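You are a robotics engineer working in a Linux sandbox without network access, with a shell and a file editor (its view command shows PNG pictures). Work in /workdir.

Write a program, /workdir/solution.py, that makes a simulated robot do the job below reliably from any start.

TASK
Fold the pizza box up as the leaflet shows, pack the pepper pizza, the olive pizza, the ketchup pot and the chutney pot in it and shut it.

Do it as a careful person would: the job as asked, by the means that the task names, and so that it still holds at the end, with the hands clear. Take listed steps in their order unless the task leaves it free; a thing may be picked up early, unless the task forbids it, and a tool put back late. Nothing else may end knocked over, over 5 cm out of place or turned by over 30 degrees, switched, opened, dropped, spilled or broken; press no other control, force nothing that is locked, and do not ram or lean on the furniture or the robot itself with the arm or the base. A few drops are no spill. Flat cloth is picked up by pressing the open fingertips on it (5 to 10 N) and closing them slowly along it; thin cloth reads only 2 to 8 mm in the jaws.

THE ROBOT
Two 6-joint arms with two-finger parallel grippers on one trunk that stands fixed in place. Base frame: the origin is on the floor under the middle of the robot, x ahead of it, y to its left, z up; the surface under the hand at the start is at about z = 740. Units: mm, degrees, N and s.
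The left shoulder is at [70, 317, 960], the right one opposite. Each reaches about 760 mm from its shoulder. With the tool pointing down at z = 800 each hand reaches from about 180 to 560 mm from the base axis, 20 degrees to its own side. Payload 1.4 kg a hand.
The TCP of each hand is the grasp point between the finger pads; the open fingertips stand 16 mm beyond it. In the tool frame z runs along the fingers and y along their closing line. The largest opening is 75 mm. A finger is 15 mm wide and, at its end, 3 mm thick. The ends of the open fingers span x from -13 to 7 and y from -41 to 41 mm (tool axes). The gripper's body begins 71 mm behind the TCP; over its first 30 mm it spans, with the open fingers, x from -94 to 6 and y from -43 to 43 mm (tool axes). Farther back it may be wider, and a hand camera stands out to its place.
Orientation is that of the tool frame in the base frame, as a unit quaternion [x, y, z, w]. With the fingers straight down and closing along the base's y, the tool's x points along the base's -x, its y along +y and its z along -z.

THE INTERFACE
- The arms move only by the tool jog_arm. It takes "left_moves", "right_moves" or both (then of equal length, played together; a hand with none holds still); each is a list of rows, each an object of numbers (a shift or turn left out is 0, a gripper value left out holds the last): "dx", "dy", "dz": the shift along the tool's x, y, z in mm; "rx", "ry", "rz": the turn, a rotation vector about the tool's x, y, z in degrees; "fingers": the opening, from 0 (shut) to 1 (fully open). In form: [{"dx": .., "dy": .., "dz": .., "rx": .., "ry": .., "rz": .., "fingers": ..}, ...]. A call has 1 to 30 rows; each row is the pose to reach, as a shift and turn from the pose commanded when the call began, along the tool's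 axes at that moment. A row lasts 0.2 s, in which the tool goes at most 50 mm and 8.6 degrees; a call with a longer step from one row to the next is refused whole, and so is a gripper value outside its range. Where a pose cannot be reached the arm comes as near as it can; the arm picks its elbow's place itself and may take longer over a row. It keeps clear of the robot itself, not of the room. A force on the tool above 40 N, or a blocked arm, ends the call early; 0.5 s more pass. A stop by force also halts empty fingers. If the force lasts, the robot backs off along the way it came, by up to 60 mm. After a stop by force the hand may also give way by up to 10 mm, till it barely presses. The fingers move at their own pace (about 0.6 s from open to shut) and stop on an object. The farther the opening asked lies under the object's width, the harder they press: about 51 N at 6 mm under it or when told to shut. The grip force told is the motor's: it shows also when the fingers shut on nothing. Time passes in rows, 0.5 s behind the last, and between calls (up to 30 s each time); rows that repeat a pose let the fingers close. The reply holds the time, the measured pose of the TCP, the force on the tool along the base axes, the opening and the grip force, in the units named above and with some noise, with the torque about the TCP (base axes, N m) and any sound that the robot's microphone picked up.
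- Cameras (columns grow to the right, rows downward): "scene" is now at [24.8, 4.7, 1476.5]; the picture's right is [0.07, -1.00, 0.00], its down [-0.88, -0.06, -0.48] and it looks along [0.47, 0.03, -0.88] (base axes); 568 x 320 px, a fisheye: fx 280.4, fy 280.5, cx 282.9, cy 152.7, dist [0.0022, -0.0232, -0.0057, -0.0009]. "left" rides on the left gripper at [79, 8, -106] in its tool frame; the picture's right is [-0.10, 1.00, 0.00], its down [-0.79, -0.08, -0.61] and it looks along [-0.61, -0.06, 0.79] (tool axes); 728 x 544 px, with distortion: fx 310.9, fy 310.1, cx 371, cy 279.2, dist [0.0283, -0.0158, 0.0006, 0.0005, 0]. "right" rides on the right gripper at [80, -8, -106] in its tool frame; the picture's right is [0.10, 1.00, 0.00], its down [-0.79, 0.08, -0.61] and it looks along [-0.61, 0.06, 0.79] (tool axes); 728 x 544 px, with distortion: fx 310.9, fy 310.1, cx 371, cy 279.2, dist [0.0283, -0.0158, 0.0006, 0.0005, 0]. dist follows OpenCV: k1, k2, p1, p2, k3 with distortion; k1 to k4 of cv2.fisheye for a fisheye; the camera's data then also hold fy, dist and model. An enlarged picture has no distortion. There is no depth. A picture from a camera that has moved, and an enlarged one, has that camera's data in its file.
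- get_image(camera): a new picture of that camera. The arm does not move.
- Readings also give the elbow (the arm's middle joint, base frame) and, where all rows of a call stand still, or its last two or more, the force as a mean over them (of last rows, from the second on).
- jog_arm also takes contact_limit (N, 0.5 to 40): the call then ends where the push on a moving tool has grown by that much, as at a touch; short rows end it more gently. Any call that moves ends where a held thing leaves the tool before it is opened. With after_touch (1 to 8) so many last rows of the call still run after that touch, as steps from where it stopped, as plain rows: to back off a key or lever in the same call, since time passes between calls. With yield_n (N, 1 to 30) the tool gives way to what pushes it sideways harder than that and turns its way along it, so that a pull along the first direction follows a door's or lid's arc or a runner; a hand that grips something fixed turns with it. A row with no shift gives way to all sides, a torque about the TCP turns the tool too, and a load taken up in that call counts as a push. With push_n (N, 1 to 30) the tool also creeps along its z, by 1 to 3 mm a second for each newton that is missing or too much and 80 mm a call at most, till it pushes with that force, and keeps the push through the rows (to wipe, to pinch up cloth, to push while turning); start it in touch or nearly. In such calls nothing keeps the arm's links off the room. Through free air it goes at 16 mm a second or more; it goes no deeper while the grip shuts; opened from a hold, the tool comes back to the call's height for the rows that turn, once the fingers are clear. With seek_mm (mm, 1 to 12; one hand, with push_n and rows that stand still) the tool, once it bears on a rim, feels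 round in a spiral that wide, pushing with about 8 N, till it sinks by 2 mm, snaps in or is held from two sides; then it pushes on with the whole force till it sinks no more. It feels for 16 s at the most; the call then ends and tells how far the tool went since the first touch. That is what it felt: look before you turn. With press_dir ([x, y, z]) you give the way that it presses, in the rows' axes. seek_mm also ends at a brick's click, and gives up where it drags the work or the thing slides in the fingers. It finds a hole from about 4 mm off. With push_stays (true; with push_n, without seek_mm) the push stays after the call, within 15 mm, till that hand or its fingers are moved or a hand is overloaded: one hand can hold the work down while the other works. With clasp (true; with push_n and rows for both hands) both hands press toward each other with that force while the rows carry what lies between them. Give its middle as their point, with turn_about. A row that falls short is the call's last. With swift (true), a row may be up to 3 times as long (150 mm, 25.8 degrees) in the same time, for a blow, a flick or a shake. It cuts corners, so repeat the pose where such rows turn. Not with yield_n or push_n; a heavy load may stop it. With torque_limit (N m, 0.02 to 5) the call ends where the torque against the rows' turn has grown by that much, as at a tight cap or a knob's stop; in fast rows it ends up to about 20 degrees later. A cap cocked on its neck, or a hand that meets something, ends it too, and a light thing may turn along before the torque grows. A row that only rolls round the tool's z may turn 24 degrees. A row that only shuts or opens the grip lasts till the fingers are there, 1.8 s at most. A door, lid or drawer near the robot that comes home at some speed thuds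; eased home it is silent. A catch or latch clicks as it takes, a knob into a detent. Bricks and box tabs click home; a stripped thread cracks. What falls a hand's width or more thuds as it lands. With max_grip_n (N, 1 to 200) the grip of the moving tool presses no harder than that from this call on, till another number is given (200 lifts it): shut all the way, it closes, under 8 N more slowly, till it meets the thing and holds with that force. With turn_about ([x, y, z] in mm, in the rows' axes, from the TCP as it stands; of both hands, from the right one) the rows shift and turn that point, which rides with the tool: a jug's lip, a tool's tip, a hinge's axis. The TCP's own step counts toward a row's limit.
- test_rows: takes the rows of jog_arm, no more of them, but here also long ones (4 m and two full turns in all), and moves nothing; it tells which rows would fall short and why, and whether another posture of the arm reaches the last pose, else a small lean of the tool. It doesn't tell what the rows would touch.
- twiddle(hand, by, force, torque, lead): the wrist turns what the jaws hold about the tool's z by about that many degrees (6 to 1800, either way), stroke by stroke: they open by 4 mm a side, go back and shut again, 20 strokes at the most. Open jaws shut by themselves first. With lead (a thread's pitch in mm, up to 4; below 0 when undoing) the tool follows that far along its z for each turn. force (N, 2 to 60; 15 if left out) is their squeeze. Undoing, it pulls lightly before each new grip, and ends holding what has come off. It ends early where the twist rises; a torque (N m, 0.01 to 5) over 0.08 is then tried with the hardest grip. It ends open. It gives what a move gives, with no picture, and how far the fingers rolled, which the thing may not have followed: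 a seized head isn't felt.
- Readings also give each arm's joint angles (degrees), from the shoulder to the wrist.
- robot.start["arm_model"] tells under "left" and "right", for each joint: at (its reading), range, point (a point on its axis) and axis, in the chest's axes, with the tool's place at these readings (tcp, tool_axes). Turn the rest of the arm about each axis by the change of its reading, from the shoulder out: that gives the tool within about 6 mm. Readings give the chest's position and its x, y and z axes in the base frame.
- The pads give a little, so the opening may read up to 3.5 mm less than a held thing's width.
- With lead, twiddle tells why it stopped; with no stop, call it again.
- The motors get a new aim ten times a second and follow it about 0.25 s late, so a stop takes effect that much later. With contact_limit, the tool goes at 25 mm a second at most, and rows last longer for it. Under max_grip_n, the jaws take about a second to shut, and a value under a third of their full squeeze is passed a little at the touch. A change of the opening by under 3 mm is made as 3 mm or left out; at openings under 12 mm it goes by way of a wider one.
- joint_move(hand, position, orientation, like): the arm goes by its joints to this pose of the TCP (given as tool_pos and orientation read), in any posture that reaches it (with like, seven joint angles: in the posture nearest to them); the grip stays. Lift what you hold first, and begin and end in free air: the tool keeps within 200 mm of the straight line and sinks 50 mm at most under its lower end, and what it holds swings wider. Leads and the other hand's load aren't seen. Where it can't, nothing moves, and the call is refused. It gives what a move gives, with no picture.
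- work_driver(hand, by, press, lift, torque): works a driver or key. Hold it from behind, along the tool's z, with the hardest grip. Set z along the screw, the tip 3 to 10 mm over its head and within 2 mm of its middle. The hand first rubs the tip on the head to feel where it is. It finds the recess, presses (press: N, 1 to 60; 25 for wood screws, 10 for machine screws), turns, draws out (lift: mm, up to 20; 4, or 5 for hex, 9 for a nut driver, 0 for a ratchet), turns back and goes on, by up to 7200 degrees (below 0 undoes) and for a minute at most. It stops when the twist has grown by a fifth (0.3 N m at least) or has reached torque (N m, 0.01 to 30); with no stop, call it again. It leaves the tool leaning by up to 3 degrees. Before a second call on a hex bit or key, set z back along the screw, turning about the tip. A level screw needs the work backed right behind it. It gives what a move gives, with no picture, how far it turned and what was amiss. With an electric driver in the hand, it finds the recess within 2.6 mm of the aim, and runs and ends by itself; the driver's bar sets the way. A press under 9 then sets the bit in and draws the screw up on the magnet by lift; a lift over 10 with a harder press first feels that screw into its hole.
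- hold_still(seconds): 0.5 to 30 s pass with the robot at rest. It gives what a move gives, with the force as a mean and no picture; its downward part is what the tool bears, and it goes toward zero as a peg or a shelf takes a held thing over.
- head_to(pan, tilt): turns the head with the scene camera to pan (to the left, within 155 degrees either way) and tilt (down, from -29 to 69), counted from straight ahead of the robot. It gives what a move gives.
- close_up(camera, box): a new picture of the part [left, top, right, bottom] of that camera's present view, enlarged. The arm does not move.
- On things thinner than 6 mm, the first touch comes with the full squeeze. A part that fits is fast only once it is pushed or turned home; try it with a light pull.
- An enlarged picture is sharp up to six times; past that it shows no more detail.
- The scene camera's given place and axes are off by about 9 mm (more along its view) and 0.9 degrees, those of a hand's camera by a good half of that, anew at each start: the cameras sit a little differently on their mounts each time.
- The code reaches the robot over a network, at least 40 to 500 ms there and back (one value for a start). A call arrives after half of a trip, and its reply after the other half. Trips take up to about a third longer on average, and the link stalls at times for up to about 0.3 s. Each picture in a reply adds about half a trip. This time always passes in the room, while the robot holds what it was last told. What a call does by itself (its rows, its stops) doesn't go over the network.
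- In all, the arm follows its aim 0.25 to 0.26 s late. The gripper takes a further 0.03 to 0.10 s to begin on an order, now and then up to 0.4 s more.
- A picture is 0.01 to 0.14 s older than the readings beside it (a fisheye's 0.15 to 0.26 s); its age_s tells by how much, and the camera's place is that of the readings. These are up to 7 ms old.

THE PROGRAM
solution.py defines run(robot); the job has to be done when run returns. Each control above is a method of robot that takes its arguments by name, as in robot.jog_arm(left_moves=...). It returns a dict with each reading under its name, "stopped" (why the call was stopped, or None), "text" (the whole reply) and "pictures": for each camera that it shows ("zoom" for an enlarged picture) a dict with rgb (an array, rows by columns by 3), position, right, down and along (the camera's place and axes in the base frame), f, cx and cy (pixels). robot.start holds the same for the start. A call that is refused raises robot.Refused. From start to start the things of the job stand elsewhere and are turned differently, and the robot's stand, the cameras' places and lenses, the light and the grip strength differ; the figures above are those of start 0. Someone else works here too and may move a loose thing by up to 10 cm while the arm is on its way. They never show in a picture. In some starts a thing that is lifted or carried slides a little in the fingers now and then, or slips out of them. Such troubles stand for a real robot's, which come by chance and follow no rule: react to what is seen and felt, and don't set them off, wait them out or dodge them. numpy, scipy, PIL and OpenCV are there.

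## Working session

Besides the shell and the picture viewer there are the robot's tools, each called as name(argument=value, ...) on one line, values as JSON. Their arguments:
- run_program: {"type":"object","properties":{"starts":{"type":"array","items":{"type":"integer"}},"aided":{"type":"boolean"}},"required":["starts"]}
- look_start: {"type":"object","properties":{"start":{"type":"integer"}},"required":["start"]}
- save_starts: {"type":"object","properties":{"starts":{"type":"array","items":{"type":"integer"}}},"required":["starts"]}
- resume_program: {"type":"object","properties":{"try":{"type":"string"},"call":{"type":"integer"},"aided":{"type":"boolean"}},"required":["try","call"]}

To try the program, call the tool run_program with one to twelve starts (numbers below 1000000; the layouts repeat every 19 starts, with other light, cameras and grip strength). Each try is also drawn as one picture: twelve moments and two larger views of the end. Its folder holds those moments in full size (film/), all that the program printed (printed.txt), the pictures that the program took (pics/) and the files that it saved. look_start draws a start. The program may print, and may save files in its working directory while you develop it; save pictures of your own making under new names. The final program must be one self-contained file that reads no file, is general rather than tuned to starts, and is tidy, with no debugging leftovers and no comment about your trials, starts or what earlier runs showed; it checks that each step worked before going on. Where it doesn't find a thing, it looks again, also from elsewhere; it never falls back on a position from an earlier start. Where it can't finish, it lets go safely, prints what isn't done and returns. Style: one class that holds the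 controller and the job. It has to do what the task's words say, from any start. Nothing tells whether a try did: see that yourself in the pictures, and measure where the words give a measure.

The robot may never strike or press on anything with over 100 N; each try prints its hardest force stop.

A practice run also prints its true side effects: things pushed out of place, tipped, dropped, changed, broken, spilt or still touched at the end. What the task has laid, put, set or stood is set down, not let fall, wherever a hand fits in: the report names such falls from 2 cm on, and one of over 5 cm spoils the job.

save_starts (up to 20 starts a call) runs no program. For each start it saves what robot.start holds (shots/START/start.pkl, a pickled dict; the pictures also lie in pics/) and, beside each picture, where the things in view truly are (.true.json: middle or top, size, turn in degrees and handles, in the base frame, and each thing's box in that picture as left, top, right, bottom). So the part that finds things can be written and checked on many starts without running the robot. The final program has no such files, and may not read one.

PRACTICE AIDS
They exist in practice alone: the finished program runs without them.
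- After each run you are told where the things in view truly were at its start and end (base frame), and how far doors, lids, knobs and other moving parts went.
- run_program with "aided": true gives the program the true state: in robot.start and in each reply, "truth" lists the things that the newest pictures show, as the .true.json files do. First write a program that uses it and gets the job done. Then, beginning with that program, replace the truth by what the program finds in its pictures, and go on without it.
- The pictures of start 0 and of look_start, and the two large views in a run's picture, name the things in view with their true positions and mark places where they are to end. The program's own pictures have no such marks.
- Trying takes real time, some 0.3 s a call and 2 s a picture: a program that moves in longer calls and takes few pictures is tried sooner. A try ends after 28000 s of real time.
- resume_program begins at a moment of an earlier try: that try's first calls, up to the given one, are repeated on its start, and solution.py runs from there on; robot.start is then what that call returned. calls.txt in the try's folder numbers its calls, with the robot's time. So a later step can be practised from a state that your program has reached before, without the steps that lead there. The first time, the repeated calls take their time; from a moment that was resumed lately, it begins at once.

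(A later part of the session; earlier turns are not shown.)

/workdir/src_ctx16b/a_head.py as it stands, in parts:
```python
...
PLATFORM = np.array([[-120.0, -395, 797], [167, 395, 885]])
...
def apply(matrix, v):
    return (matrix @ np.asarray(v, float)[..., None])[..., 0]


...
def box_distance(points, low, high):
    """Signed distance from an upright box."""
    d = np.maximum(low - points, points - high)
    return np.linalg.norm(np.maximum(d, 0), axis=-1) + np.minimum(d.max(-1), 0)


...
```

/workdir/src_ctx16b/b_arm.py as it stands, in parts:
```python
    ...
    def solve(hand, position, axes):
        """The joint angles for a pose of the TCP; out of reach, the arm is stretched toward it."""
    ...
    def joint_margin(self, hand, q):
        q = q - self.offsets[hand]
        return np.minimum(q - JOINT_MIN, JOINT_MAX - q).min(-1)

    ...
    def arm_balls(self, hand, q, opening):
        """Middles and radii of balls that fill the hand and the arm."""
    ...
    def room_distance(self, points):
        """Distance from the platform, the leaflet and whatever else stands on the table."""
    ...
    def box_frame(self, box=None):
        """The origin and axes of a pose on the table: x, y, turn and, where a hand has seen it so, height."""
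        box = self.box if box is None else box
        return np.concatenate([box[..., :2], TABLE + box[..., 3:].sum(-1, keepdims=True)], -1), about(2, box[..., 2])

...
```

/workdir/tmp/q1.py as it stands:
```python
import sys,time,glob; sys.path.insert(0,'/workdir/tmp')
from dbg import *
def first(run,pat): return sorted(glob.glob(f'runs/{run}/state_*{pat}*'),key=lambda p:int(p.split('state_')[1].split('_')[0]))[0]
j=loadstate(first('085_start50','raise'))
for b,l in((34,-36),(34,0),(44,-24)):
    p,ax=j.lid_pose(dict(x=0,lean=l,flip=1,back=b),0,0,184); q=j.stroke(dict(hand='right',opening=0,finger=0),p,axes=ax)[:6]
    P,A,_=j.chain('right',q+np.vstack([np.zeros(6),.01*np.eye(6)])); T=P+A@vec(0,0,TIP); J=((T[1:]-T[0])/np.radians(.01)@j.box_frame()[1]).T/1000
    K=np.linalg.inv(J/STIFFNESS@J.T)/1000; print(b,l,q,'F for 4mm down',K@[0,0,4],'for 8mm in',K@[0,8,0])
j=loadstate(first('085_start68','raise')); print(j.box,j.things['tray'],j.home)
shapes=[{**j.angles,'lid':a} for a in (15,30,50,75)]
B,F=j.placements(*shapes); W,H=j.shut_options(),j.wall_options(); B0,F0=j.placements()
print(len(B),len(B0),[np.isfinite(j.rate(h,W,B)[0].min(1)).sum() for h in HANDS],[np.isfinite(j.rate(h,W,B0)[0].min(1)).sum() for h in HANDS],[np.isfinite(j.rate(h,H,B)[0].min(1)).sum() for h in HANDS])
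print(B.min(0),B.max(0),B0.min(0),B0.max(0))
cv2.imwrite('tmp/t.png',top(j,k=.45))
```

View /workdir/tmp/t.png

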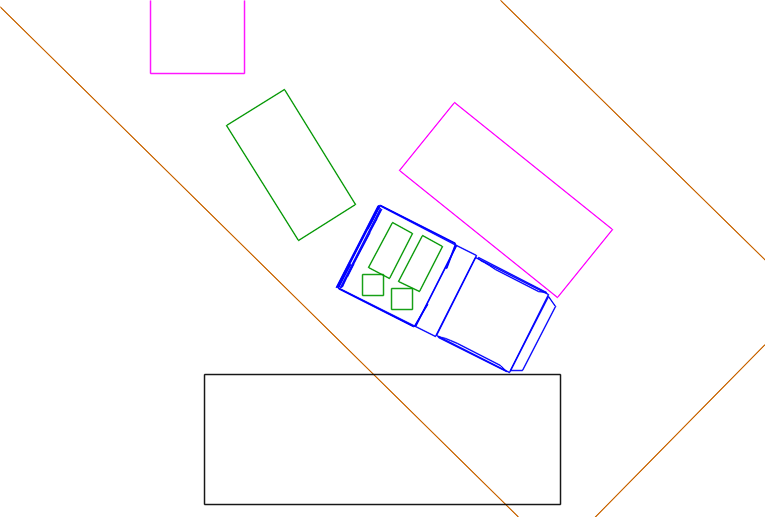

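```bash
cd /workdir; cat >> tmp/q1.py <<'E'
def why(j,W,B,hand='right'):
    origin, frame = j.box_frame(B); frame=frame[:,None,None]
    tcp = origin[:, None, None] + apply(frame, [o['tcp'] for o in W]); q=j.solve(hand,tcp,frame@np.array([o['axes'] for o in W]))
    m=j.joint_margin(hand,q); mid,r=j.arm_balls(hand,q,0)
    plat=(box_distance(j.arm_balls(hand,q-j.offsets[hand],0)[0],*PLATFORM)-14-r).min(-1); room=(j.room_distance(mid)-r).min(-1)
    sc=np.minimum(np.minimum(m*2,plat),room)
    for k in range(m.shape[-1]): print(k,'best for this waypoint',sc[...,k].max().round(1),end=' | ')
    print()
    for flat in np.argsort(-sc.min(-1).ravel())[:4]:
        b,o=np.unravel_index(flat,sc.shape[:2]); print(B[b],{a:W[o][a] for a in('x','lean','flip','back')},'m',m[b,o].round(),'plat',plat[b,o].round(),'room',room[b,o].round())
why(j,W,B); why(j,W,B0)
E
python tmp/q1.py | tail -10
```

```text
0 best for this waypoint 25.7 | 1 best for this waypoint 10.3 | 2 best for this waypoint 6.5 | 3 best for this waypoint 49.2 | 4 best for this waypoint 83.7 | 5 best for this waypoint 59.4 | 6 best for this waypoint 84.6 | 
[348.34  67.69 175.5 ] {'x': -30, 'lean': -24, 'flip': 1, 'back': 34} m [35. 32. 28. 29. 30. 27. 36.] plat [ 4.  3.  6. 15. 34. 21. 27.] room [25.  9. 22. 34. 52. 41. 46.]
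[348.34  67.69 175.5 ] {'x': -30, 'lean': -24, 'flip': 1, 'back': 44} m [38. 36. 31. 29. 30. 27. 36.] plat [ 3.  3.  6. 13. 34. 21. 27.] room [24. -6. 11. 33. 52. 41. 46.]
[348.34  67.69 175.5 ] {'x': 0, 'lean': -12, 'flip': 1, 'back': 34} m [42. 39. 35. 37. 36. 31. 41.] plat [-2. -6. -3. 18. 40. 11. 17.] room [17.  5. 17. 34. 55. 30. 35.]
[348.34   7.69 168.  ] {'x': 0, 'lean': 12, 'flip': 1, 'back': 44} m [22. 32. 40. 29. 39. 39. 47.] plat [19. 10. -5. 37. 71. 32. 53.] room [18. -1. -9. 14. 83. 24. 68.]
0 best for this waypoint 36.2 | 1 best for this waypoint 35.4 | 2 best for this waypoint 18.9 | 3 best for this waypoint 54.6 | 4 best for this waypoint 85.2 | 5 best for this waypoint 66.2 | 6 best for this waypoint 90.5 | 
[348.34  67.69 175.5 ] {'x': -30, 'lean': -24, 'flip': 1, 'back': 34} m [35. 32. 28. 29. 30. 27. 36.] plat [ 4.  3.  6. 15. 34. 21. 27.] room [25.  9. 22. 34. 52. 41. 46.]
[348.34  87.69 175.5 ] {'x': -30, 'lean': -24, 'flip': 1, 'back': 34} m [32. 30. 26. 28. 30. 29. 39.] plat [ 3.  3.  6. 15. 34. 21. 27.] room [25. 19. 28. 34. 52. 41. 46.]
[348.34  87.69 175.5 ] {'x': -30, 'lean': -24, 'flip': 1, 'back': 44} m [34. 33. 28. 27. 30. 29. 39.] plat [ 3.  3.  6. 13. 34. 21. 27.] room [24.  7. 21. 33. 52. 41. 46.]
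[348.34  87.69 175.5 ] {'x': -30, 'lean': -12, 'flip': 1, 'back': 34} m [47. 44. 40. 42. 43. 40. 50.] plat [26. 23. 26. 41. 62. 41. 48.] room [36. -0. 19. 59. 78. 60. 65.]
```

```bash
cd /workdir; ls; wc -l src/*.py; cat mk.sh; cat dev/a1.py
```

```text
__pycache__
dev
mk.sh
pics
runs
shots
solution.py
src
src_ctx10
src_ctx11
src_ctx12
src_ctx13
src_ctx13a
src_ctx14
src_ctx15
src_ctx16a
src_ctx16b
src_ctx8
src_ctx9
start0
tmp
   180 src/a_head.py
   326 src/b_arm.py
    98 src/c1_pictures.py
   147 src/c2_survey.py
   149 src/c3_calibrate.py
    99 src/c4_box.py
    90 src/d_plan.py
   204 src/e_fold.py
   178 src/f_straddle.py
   124 src/g_slide.py
   209 src/h_pack.py
   181 src/i_shut.py
   394 src/j_job.py
    46 src/x_dev.py
  2425 total
#!/bin/bash
# mk.sh experiment.py [state.pkl] : builds a development solution.py
cd /workdir; cat src/[a-w]*.py src/x_dev.py dev/base1.py > solution.py
if [ -n "$2" ]; then python -c "
import base64,zlib,sys; print('BLOB=%r'%base64.b64encode(zlib.compress(open('$2','rb').read())).decode())" >> solution.py; else echo "BLOB=None" >> solution.py; fi
cat $1 >> solution.py; python -m py_compile solution.py
def run(robot):
    s=E(robot)
    if BLOB: s.restore(BLOB); s.get_ready=lambda:None
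    try: s.do_job()
    except Exception:
        import traceback; s.log('CRASH',traceback.format_exc()); print('CRASH')
    s.log('END',s.undone[:1],s.final())
```

```bash
cd /workdir; cat src/i_shut.py
```

```text
    # ---------------------------------------------------------------- shutting

    def lid_pose(self, way, wall, lid, reach):
        """The place of the shut fingertips and the tool's axes that push the lid so far from its crease."""
        swing = wall + lid
        back = np.interp(swing, [0, 60, 100, 130], [way['back'], 46, 46, 38])
        axes = self.tool_axes(-Y, back, way['lean'], way['flip'])
        on_face, corner = (self.on_panel('lid', (way['x'], 146.7 + s, -2), back_wall=wall, lid=lid) for s in (reach, 184))
        if swing < 62:
            return corner + (184 - reach) * self.tool_axes(-Y, back - 14)[:, 2], axes
        return on_face, axes

    def shut_options(self):
        """Ways to lift the lid by its far edge, to push the back wall upright and the lid down."""
        path = [(0, 0, 184), (5, 35, 160), (6, 72, 125), (0, 78, 3), (90, 40, 3)]
        options = []
        for x, lean, flip, back in itertools.product((-30, 0, 30), range(-36, 37, 12), (1, -1), (44, 34)):
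            way = dict(x=x, lean=lean, flip=flip, back=back)
            places, axes = zip(*[self.lid_pose(way, *stage) for stage in path])
            options.append(self.option(np.array([axes[0], axes[0], *axes]), [places[0] + vec(0, 40, 70), places[0] + vec(0, 40, 8), *places], 0,
                                       cost=(lean / 45) ** 2 + abs(x) / 100 + (44 - back) / 30, foot=places[0], **way))
        return options

    def wall_options(self):
        """Ways to hold the front wall."""
        return [self.option(self.tool_axes(Y, 0, lean, flip), [(x, -93.2, 95), (x, -93.2, 20)], 34, cost=(lean / 45) ** 2 + abs(x) / 100,
                            spot=vec(x, -93.2, 20), lean=lean, flip=flip)
                for x, lean, flip in itertools.product((-30, 0, 30), range(-36, 37, 12), (1, -1))]

    def hold_wall(self, hold):
        hand, place = hold['hand'], hold['spot']
        self.settle(hand, self.stroke(hold, place + 44 * Z))
        self.settle(hand, self.stroke(hold, place), 10)
        self.move({hand: [self.stroke(hold, place, opening=0)]}, rest=5, max_grip_n=60)
        self.st('wall held', hand)

    def brace(self, hold, place, force):
        return self.stroke(hold, place, force * Y, 0, self.tool_axes(Y, -force / 3, hold['lean'], hold['flip']))

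    def raise_lid(self, way, hold):
        """Lifts a flat lid by its far edge till it stays up a little; then gets under it and down to its crease."""
        hand, flat = way['hand'], self.angles['back wall'] + self.angles['lid'] < 14
        self.expect(17, back_wall=31, lid=28)

        def push(wall, lid, reach, shift=(0, 0, 0), force=(0, 0, 0)):
            place, axes = self.lid_pose(way, wall, lid, reach)
            return self.stroke(way, place + shift, force, axes=axes)

        def go(tag, start, end, count=6, step=12, **more):
            self.move({hand: [push(*stage, **more) for stage in np.linspace(start, end, count)[1:]]}, step)
            self.show(tag, hand)

        self.settle(hand, push(0, 0, 184, (0, 40, 14)))
        self.settle(hand, push(0, 0, 184, (0, 14, 8)), 8)
        held = self.felt(hold)
        if flat:
            self.move({hand: [push(0, 0, 184, (0, 10, 2)), push(0, 0, 184, (0, 8, -2))]}, 4)
            self.show('table', hand)
            ground = (self.felt(way)[2] + 1) * Z
            self.move({hand: [push(0, 0, 184, ground + 8 * Y)] + [push(0, 0, 184, ground, (0, -force, -2)) for force in (0, 3, 6, 9)],
                       hold['hand']: [self.brace(hold, held + force * Y, force) for force in (0, 0, 2, 4, 6)]}, 4)
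            self.show('corner', hand)
            stages = (0, 0, 8), (1, 3, 7), (3, 12, 6), (5, 40, 5), (6, 68, 4)
            for first, last in zip(stages, stages[1:]):
                rows = [push(wall, lid, 184, ground, (0, -force * cos_sin(wall + lid - 12)[0], -force * cos_sin(wall + lid - 12)[1]))
                        for wall, lid, force in np.linspace(first, last, 7)[1:]]
                self.move({hand: rows, hold['hand']: [self.brace(hold, held + (last[2] - 4) * Y, last[2] - 2)]}, 10)
                self.show(f'arc {last[1]}', hand)
            self.call('hold_still', seconds=5)
            go('down', (6, 64, 186), (3, 36, 188))
            go('off', (3, 36, 188), (0, 10, 204))
        else:
            self.move({hand: [push(0, 10, 204)]})
        go('under', (0, 10, 204), (1, 12, 154), step=8)
        self.snap((0, 300, 40), 70)
        go('40', (1, 12, 154), (5, 35, 152))
        go('60', (5, 35, 152), (6, 54, 145))
        go('75', (6, 56, 145), (5, 70, 110))
        go('low', (5, 70, 110), (0, 58, 34), 4)
        self.settle(hand, push(0, 78, 3, (0, 9, 5)), 8)
        self.move({hand: [push(0, 78, 3, (0, 7, -3)), push(0, 78, 3, (0, -1, -3))]}, 4)
        self.show('crease', hand)
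        self.snap((0, 90, 60), 70)
        self.push_wall(way, hold, held)

    def push_wall(self, way, hold, held):
        hand = way['hand']
        shift = np.maximum((self.felt(way) - self.lid_pose(way, 0, 78, 2)[0]) * [0, 1, 1], [0, -20, 0])

        def push(wall, inward, lift):
            c, s = cos_sin(wall)
            place = vec(way['x'], 96.6 + 53.5 * c + 1.5 * s, 1.5 + (53.5 - 4 * s) * s)
            return self.stroke(way, place + shift, vec(0, -inward * c - lift * s, lift * c - inward * s), axes=self.lid_pose(way, wall, 40, 0)[1])

        self.move({hand: [push(0, force, 0) for force in (4, 8, 11)], hold['hand']: [self.brace(hold, held, force) for force in (4, 8, 11)]}, 5)
        self.show('pushed', hand)
        for part in np.array_split(np.linspace(0, 54, 18), 3):
            self.move({hand: [push(wall, 11 - wall / 14, min(2 + wall / 3, 6)) for wall in part]}, 5)
            self.show(f'wall {part[-1]:.0f}', hand)
        self.move({hand: [push(wall, 7 - (wall - 54) / 9, 6) for wall in np.linspace(57, 88, 10)]}, 5)
        self.show('wall 90', hand)
        self.call('hold_still', seconds=10)
        self.move({hand: [push(wall, 0, 0) for wall in (75, 60, 45)] + [self.stroke(way, vec(way['x'], 200, 40) + shift, axes=self.lid_pose(way, 45, 0, 0)[1])],
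                   hold['hand']: [self.stroke(hold, held, opening=0)]}, 8)
        self.move({hold['hand']: [self.stroke(hold, held + height * Z) for height in (0, 0, 0, 75)]}, 10, max_grip_n=200)
        self.show('off', hand)

    def lid_angles(self, swing):
        """How the back wall and the lid share a swing, pushed from where they rest."""
        wall, lid = self.angles['back wall'], self.angles['lid']
        wall = np.interp(swing, [min(wall + lid, 140), 143, 153], [min(wall, 85), 85, 90])
        return {'back wall': wall, 'lid': swing - wall}

    def on_lid(self, x, swing, reach):
        return self.on_panel('lid', (x, 146.7 + reach, -1), **self.lid_angles(swing))

    def tuck_options(self):
        """Ways to lower the lid with one finger and to tuck its flap in with the other."""
        rest, options = self.angles['back wall'] + self.angles['lid'], []
        for x, lean, flip, back in itertools.product((-25, 0, 25), range(-30, 31, 10), (1, -1), (16, 0, -18, -36, -46)):
            start = self.on_lid(x, rest, 160 - min(back, 0) / 3) + 22 * Y
            axes = [self.tool_axes(-Y, tilt, lean, flip) for tilt in (back, back, 0, -14, 10)]
            places = [start + 55 * Z, start, self.on_lid(x, 160, 155), self.on_lid(x, 172, 110), self.on_lid(x, 180, 118)]
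            options.append(self.option(axes, places, OPEN, -flip, (lean / 35) ** 2 + abs(x) / 60 + (16 - back) / 45 + (back < -40),
                                       x=x, lean=lean, flip=flip, back=back, alone=2))
        return options

    def post_options(self):
        """Ways to stand the shut fingers on the table, against the back wall."""
        return [self.option(self.tool_axes(-Y, 17, lean, flip), [(0, 135, 80), (0, 107, 0)], 0, cost=(lean / 40) ** 2,
                            spot=vec(0, 107, 0), foot=vec(0, 107, 0), lean=lean, flip=flip)
                for lean, flip in itertools.product(range(-30, 31, 10), (1, -1))]

    def shut_lid(self, way, post):
        hand, x, flare = way['hand'], way['x'], self.angles['flap']
        rest = self.angles['back wall'] + self.angles['lid']

        def tool(back):
            return self.tool_axes(-Y, back, way['lean'], way['flip'])

        def lower(swing, back, reach, shift=(0, 0, 0), down=0.0):
            return self.stroke(way, self.on_lid(x, swing, reach) + shift, -down * Z, axes=tool(back))

        def tuck(swing, flap, back, force):
            place = self.on_panel('flap', (x, 329.5 + 28, 0), flap=flap, **self.lid_angles(swing))
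            return self.stroke(dict(way, finger=way['flip']), place, force * Y, OPEN, tool(back))

        def go(tag, rows, step):
            self.move({hand: rows}, step)
            self.show(tag, hand, way['finger']); self.st('   outer', hand, -way['finger'])

        reach, leaning = 160 - min(way['back'], 0) / 3, max(way['back'], -36)
        self.settle(hand, lower(rest, way['back'], reach, (0, 22, 45)))
        go('behind', [lower(rest, way['back'], reach, (0, 22, 0))], 15)
        go('120', [lower(*stage) for stage in np.linspace((rest, leaning, reach), (120, leaning, 162), 6)], 12)
        go('145', [lower(swing, leaning, 160, down=1) for swing in np.linspace(120, 145, 5)], 10)
        go('160', [lower(*stage, down=1.5) for stage in np.linspace((145, leaning, 160), (160, 0, 155), 5)], 8)
        self.snap((0, -30, 70), 60)
        self.expect(3, back_wall=88)
        self.expect(25, lid=70)
        self.expect(10, flap=flare)
        self.glance(way)
        if self.angles['lid'] < 52 or self.reading[hand + '_gripper_force'] > 8:
            raise Trouble('the lid has not come down freely')
        spot = post['spot'] + x * X
        self.travel(post['hand'], self.stroke(post, spot + vec(0, 28, 80)))
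        self.peek(post['hand'])
        self.settle(post['hand'], self.stroke(post, spot + vec(0, 14, 14)))
        self.press(dict(post, spot=spot))
        self.snap((0, -30, 70), 60)
        go('half', [tuck(*stage) for stage in np.linspace((161, flare, -1, 0), (162, 85, -4, 5), 5)], 6)
        go('in', [tuck(*stage) for stage in np.linspace((162, 85, -4, 5), (163, 110, -8, 10), 5)], 6)
        self.snap((0, -60, 70), 50)
        go('down', [tuck(*stage) for stage in np.linspace((163, 110, -8, 10), (172, 106, -14, 10), 6)], 5)
        go('eased', [tuck(*stage) for stage in np.linspace((172, 106, -14, 10), (171, 80, -10, 0), 4)], 6)
        self.snap((0, -60, 60), 50)
        go('rolled', [lower(172, back, 118, down=2) for back in (-4, 4, 10)], 6)
        go('home', [lower(swing, 10, 118, down=down) for swing, down in ((175, 4), (178, 6), (180, 8))], 4)
        go('let go', [lower(180, 10, 118, (0, 0, height)) for height in (0, 15, 70)], 12)
        self.let_up(post)
```

```bash
cd /workdir; cat src/a_head.py src/d_plan.py
```

```text
"""Folds a pizza box from its flat blank, packs two pizzas and two pots into it and shuts it.

Lengths are mm and angles degrees. The box frame has its origin on the table under the middle of the
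base, x toward the box's right side, y toward its lid and z up.
"""
import collections
import itertools
import re

import cv2
import numpy as np
from scipy.ndimage import grey_erosion, map_coordinates
from scipy.optimize import least_squares
from scipy.spatial.transform import Rotation

HANDS = ('left', 'right')
OTHER = {'left': 'right', 'right': 'left'}
TABLE = 740.0
X, Y, Z = np.eye(3)

# The arms: six joints each, the left one mirrored.
MIRROR = {'left': -1, 'right': 1}
JOINT_MIN = np.array([-148.0, -88, 24, -88, 2, -118])
JOINT_MAX = np.array([173.0, 118, 175, 88, 178, 118])
STIFFNESS = np.array([300.0, 380, 300, 13, 14, 11])  # N m / rad
UPPER_ARM, FOREARM, WRIST, ELBOW_BEND = 264.0, 252.3, 73.8, 13.77
WRIST_TO_TCP = np.array([44.0, 0, 166.5])
OPEN, TIP = 75.0, 16.0
PARKED = np.array([-75.0, 0, 95, 85, 90, 0])
PLATFORM = np.array([[-120.0, -395, 797], [167, 395, 885]])
# Balls that fill a finger (x, y beyond its pad, z, radius) and the rest of the hand (x, y, z, radius).
FINGER_BALLS = np.array([[0, 3, 0, 4], [-18, 3, 0, 4], [-2, 7, -19, 8], [-36, 7, -19, 8], [-8, 14, -44, 14],
                         [-40, 14, -44, 14], [-72, 14, -44, 14], [-15, 16, -66, 20], [-72, 16, -66, 20.0]])
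HAND_BALLS = np.array([[-44, 0, -88, 45], [-44, 0, -125, 38], [-44, 0, -166, 42], [82, 0, -115, 26],
                       [42, 0, -125, 16], [5, 0, -130, 16.0]])
LINK_RADII = np.array([46.0, 40, 42, 38, 38, 40, 48, 52, 45, 45])
# The further room that each ball needs between the two arms.
ARM_MARGINS = np.r_[np.zeros(2 * len(FINGER_BALLS) + len(HAND_BALLS)), 0, 0, 10, 10, 10, 10, 20, 25, 28, 28]


def mirrored(outline):
    return [(-x, y) for x, y in outline[::-1]]


def symmetric(half):
    return half + mirrored(half)


# The blank. Each panel: its parent, a point on its crease, the axis it folds about, its outline.
PANELS = {
    'base': (None, None, None, symmetric([(101.6, -96.6), (101.6, 96.6)])),
    'front wall': ('base', (0, -96.6), -X, symmetric([(102.4, -146.6), (102.4, -96.6)])),
    'wall top': ('front wall', (0, -146.6), -X, symmetric([(98, -153.3), (98, -146.6)])),
    'inner wall': ('wall top', (0, -153.3), -X, symmetric(
        [(37.6, -199.3), (40.7, -202.6), (71.2, -202.6), (73.7, -199.3), (94.9, -199.3), (97.7, -153.3)])),
    'back wall': ('base', (0, 96.6), X, symmetric([(101.5, 96.6), (101.5, 146.7)])),
    'lid': ('back wall', (0, 146.7), X, symmetric([(97.1, 146.7), (97.1, 329.5)])),
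    'flap': ('lid', (0, 329.5), X, symmetric([(92, 329.5), (80.3, 371.4)])),
}
SIDES = {'right': 1, 'left': -1}
for _side, _sign in SIDES.items():
    _flip = list if _sign > 0 else mirrored
    PANELS.update({
        f'{_side} side': ('base', (_sign * 101.6, 0), -_sign * Y, _flip(
            [(101.6, -93.1), (151.5, -93.1), (151.5, 93.1), (101.6, 93.1)])),
        f'{_side} front ear': (f'{_side} side', (0, -93.1), -X, _flip(
            [(104.8, -93.1), (104.8, -151.8), (138.3, -151.8), (148.8, -133), (148.8, -93.1)])),
        f'{_side} back ear': (f'{_side} side', (0, 93.1), X, _flip(
            [(105, 93.1), (149.2, 93.1), (149.2, 130), (139.3, 149.5), (105, 149.5)])),
        f'{_side} wing': ('lid', (_sign * 97.1, 0), -_sign * Y, _flip(
            [(97.1, 153), (104.8, 154.2), (112.9, 159.3), (122, 168.8), (131.2, 182), (139.3, 198.3),
             (139.3, 306), (97.1, 322.8)])),
    })
SLOT = [(37.2, -92), (74.5, -92), (74.5, -87), (37.2, -87)]
CARD = 3.0
# How far each kind of panel is overbent, the angle at which it should then rest, and the least that will do.
BENDS = {'side': (157, 90, 86), 'flap': (116, 54, 42), 'wing': (170, 94, 92)}
# The angles that the front wall holds once its tabs are in their slots.
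LOCKED = {'front wall': 90, 'wall top': 84, 'inner wall': 96, 'left front ear': 90, 'right front ear': 90, 'left side': 90, 'right side': 90}
# The steepest tilt of a hand that stands on the card.
TILT = 38.0
# What goes into the box, and where; the tray that it comes on.
PLACES = {'pepper pizza': (-24, 42), 'olive pizza': (-24, -30), 'ketchup pot': (59, 42), 'chutney pot': (59, -30)}
SIZES = {'pizza': (114, 52, 22), 'pot': (46, 46, 32), 'tray': (150, 300, 14)}
FLOOR = 4.0
TRIES = 7
HEAD_POSES = (-8, 62), (-14, 60), (-30, 58), (12, 58), (-8, 62)
# The least likeness by which a pizza or a pot is known in a picture.
LIKENESS = 0.3
LEANS = range(-30, 31, 10)
# The room that the folded box takes with its lid laid back.
OPEN_BOX = np.array([[-104.0, -99, 0], [104, 360, 53]])
# What has to lie on the table.
BORNE = np.array([[-50, -50, 0], [50, -50, 0], [-50, 100, 0], [50, 100, 0], [0, 300, 0.0]])


def vec(*values):
    return np.array(values, float)


def unit(v):
    return v / (np.linalg.norm(v, axis=-1, keepdims=True) + 1e-12)


def turn(vector):
    """Rotation matrices of rotation vectors in degrees."""
    v = np.radians(np.asarray(vector, float))
    return Rotation.from_rotvec(v.reshape(-1, 3)).as_matrix().reshape(v.shape + (3,))


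def turn_vector(matrix):
    return np.degrees(Rotation.from_matrix(matrix.reshape(-1, 3, 3)).as_rotvec()).reshape(matrix.shape[:-1])


def about(axis, angle):
    """Rotation matrices about the axis number 0, 1 or 2."""
    a = np.radians(angle)
    m = np.zeros(np.shape(a) + (3, 3))
    i, j = (axis + 1) % 3, (axis + 2) % 3
    m[..., axis, axis] = 1
    m[..., i, i] = m[..., j, j] = np.cos(a)
    m[..., j, i] = np.sin(a)
    m[..., i, j] = -m[..., j, i]
    return m


def apply(matrix, v):
    return (matrix @ np.asarray(v, float)[..., None])[..., 0]


def cos_sin(angle):
    return np.cos(np.radians(angle)), np.sin(np.radians(angle))


def inside(outline, points):
    a = np.asarray(outline, float)
    b = np.roll(a, -1, 0)
    x, y = points[..., :1], points[..., 1:2]
    crossing = a[:, 0] + (y - a[:, 1]) * (b[:, 0] - a[:, 0]) / (b[:, 1] - a[:, 1] + 1e-12)
    return (((a[:, 1] > y) != (b[:, 1] > y)) & (x < crossing)).sum(-1) % 2 == 1


def box_distance(points, low, high):
    """Signed distance from an upright box."""
    d = np.maximum(low - points, points - high)
    return np.linalg.norm(np.maximum(d, 0), axis=-1) + np.minimum(d.max(-1), 0)


class Trouble(Exception):
    """A step did not work out."""


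class PizzaBoxJob:
    """The controller of both arms and the job."""

    def __init__(self, robot):
        self.robot = robot
        self.reading = robot.start
        self.aim = {hand: self.read_pose(hand) for hand in HANDS}
        self.heard = ''
        self.adrift = {hand: True for hand in HANDS}
        self.opening = {hand: OPEN for hand in HANDS}
        self.offsets = {camera: np.zeros(6) for camera in HANDS + ('scene',)}
        self.trim = {hand: np.zeros(6) for hand in HANDS}
        self.mounts = {camera: np.zeros(6) for camera in HANDS + ('scene',)}
        self.random = np.random.default_rng(0)
        self.palette = {}
        self.overview = self.table = self.box = None
        self.angles = {name: 0.0 for name in PANELS if name != 'base'}
        self.doubts = {name: 0.0 for name in self.angles}
        self.locked, self.home, self.undone = False, None, ['find the blank']
        self.sides = list(SIDES)
        self.tries = collections.Counter()
        self.shunned = []
        self.obstacles = {}
        self.things = {}
        self.borders = self.border_points()
        self.rim = [column[self.borders[3] == 0] for column in self.borders[:3]]
        self.outlines = [np.vstack([np.linspace(a, b, 1 + int(np.linalg.norm(a - b) / 40), endpoint=False) for a, b in zip(outline, np.roll(outline, -1, 0))])
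                         for outline in (np.array(panel[3]) for panel in PANELS.values())]

    # ---------------------------------------------------------------- choosing hands and postures

    @staticmethod
    def tool_axes(push, back=0.0, lean=0.0, flip=1):
        """Fingers down and closing along the way of the push; leaning back from that way, and sideways."""
        upright = np.stack([np.cross(flip * push, -Z), flip * push, -Z], 1)
        return turn(back * np.cross(push, Z)) @ upright @ about(1, lean)

    @staticmethod
    def option(axes, places, opening, finger=0, cost=0.0, **more):
        """One way to do a step: the places that a fingertip passes in the box frame, with the tool's axes."""
        places = np.array(places, float)
        axes = np.broadcast_to(axes, (len(places), 3, 3))
        return dict(axes=axes, tcp=places - axes @ vec(0, finger * opening / 2, TIP), opening=opening,
                    finger=finger, cost=cost, **more)

    def clear_of_card(self, options, angles, skip, wanted=8.0):
        """The options in which the hand keeps off the panels that it isn't meant to touch."""
        balls = self.hand_balls(options[0]['opening'])
        middles = np.array([o['tcp'][:, None] + balls[:, :3] @ o['axes'].transpose(0, 2, 1) for o in options])
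        distance = (self.card_distance(middles, angles, skip) - balls[:, 3]).min((1, 2))
        return [dict(o, cost=o['cost'] + max(wanted - d, 0) / wanted) for o, d in zip(options, distance) if d > 0]

    @staticmethod
    def tightness(room, least, ample):
        """The cost of having little room."""
        return np.where(room > least, 5 * np.maximum((ample - room) / (ample - least), 0) ** 3, np.inf)

    def rate(self, hand, options, boxes, avoid=None):
        """The cost of each option for a hand, with the box at each of these places; and the joint angles."""
        origin, frame = self.box_frame(boxes)
        frame = frame[:, None, None]
        tcp = origin[:, None, None] + apply(frame, [o['tcp'] for o in options])
        q = self.solve(hand, tcp, frame @ np.array([o['axes'] for o in options]))
        margin = self.joint_margin(hand, q).min(-1)
        usable = (margin > 1) & (abs(np.diff(q[..., 5])).max(-1, initial=0) < 150)
        middles, radii = self.arm_balls(hand, q[usable], options[0]['opening'])
        room = np.full(margin.shape, -1.0)
        avoid = self.loose_things() if avoid is None else avoid
        near = self.things_distance(middles, [name for name in self.things if name not in avoid]) + 8
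        guarded = box_distance(self.arm_balls(hand, q[usable] - self.offsets[hand], options[0]['opening'])[0], *PLATFORM) - 14
        room[usable] = (np.minimum(self.room_distance(middles), np.minimum(near, guarded)) - radii).min((-1, -2))
        cost = [o['cost'] for o in options] + self.tightness(margin, 1, 15) + self.tightness(room, 4, 26)
        for posture in [posture for arm, posture in self.shunned if arm == hand]:
            cost = cost + np.maximum(1.2 - abs(q - posture).max(-1).min(-1) / 16, 0)
        if 'foot' in options[0]:
            feet = origin[:, None] + apply(frame[:, 0], [o['foot'] for o in options])
            cost = cost + self.tightness(self.table_room(feet), 6, 25)
        return cost, q

    def choose(self, works, holds, boxes, fares, hands=HANDS):
        """The cheapest place for the box, with an option for the working hand and one for the other."""
        best = (np.inf, self.box, None, None)
        for hand in hands:
            work_cost, work_q = self.rate(hand, works, boxes)
            order = np.argsort(work_cost.min(1) + fares)[:np.isfinite(work_cost.min(1)).sum()]
            if len(order) == 0:
                continue
            order = order[np.unique(np.int32(np.linspace(0, 1, 90) ** 2 * (len(order) - 1)))]
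            if holds is None:
                n, i = order[0], work_cost[order[0]].argmin()
                best = min(best, (fares[n] + work_cost[n, i], boxes[n], dict(works[i], hand=hand), None), key=lambda plan: plan[0])
                continue
            hold_cost, hold_q = self.rate(OTHER[hand], holds, boxes[order])
            bound = work_cost[order].min(1) + hold_cost.min(1) + fares[order]
            for m in np.argsort(bound):
                if bound[m] >= best[0]:
                    break
                n = order[m]
                i, j = (np.argsort(cost)[:min(most, np.isfinite(cost).sum())] for cost, most in ((work_cost[n], 24), (hold_cost[m], 70)))
                gap = self.gap(self.arm_balls(hand, work_q[n, i][:, None, works[0].get('alone', 0):], works[0]['opening']),
                               self.arm_balls(OTHER[hand], hold_q[m, j][None, :, -1:], holds[0]['opening'])).min(-1)
                total = fares[n] + work_cost[n, i][:, None] + hold_cost[m, j] + self.tightness(gap, 18, 60)
                a, b = np.unravel_index(total.argmin(), total.shape)
                if total[a, b] < best[0]:
                    best = (total[a, b], boxes[n], dict(works[i[a]], hand=hand), dict(holds[j[b]], hand=OTHER[hand]))
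        return best

    def hold_options(self, spots, angles):
        """Ways to press the base on the table with the shut fingers."""
        options = []
        tilts = [(0, 0)] + list(itertools.product((20, 36), range(0, 360, 45)))
        for spot, (tilt, toward), roll in itertools.product(spots, tilts, range(0, 360, 60)):
            axes = turn(tilt * vec(*cos_sin(toward), 0)) @ about(2, roll) @ np.diag([-1.0, 1, -1])
            options.append(self.option(axes, [vec(*spot[:2], CARD + 60), vec(*spot[:2], CARD)], 0, cost=spot[2] + (tilt / 50) ** 2, spot=vec(*spot[:2], CARD), foot=vec(*spot[:2], 0)))
        return self.clear_of_card(options, angles, ['base'] + [name for name in angles if self.lies_flat(name, angles)])

    def lies_flat(self, name, angles):
        return name == 'base' or (abs(angles[name]) < 8 and self.lies_flat(PANELS[name][0], angles))
```

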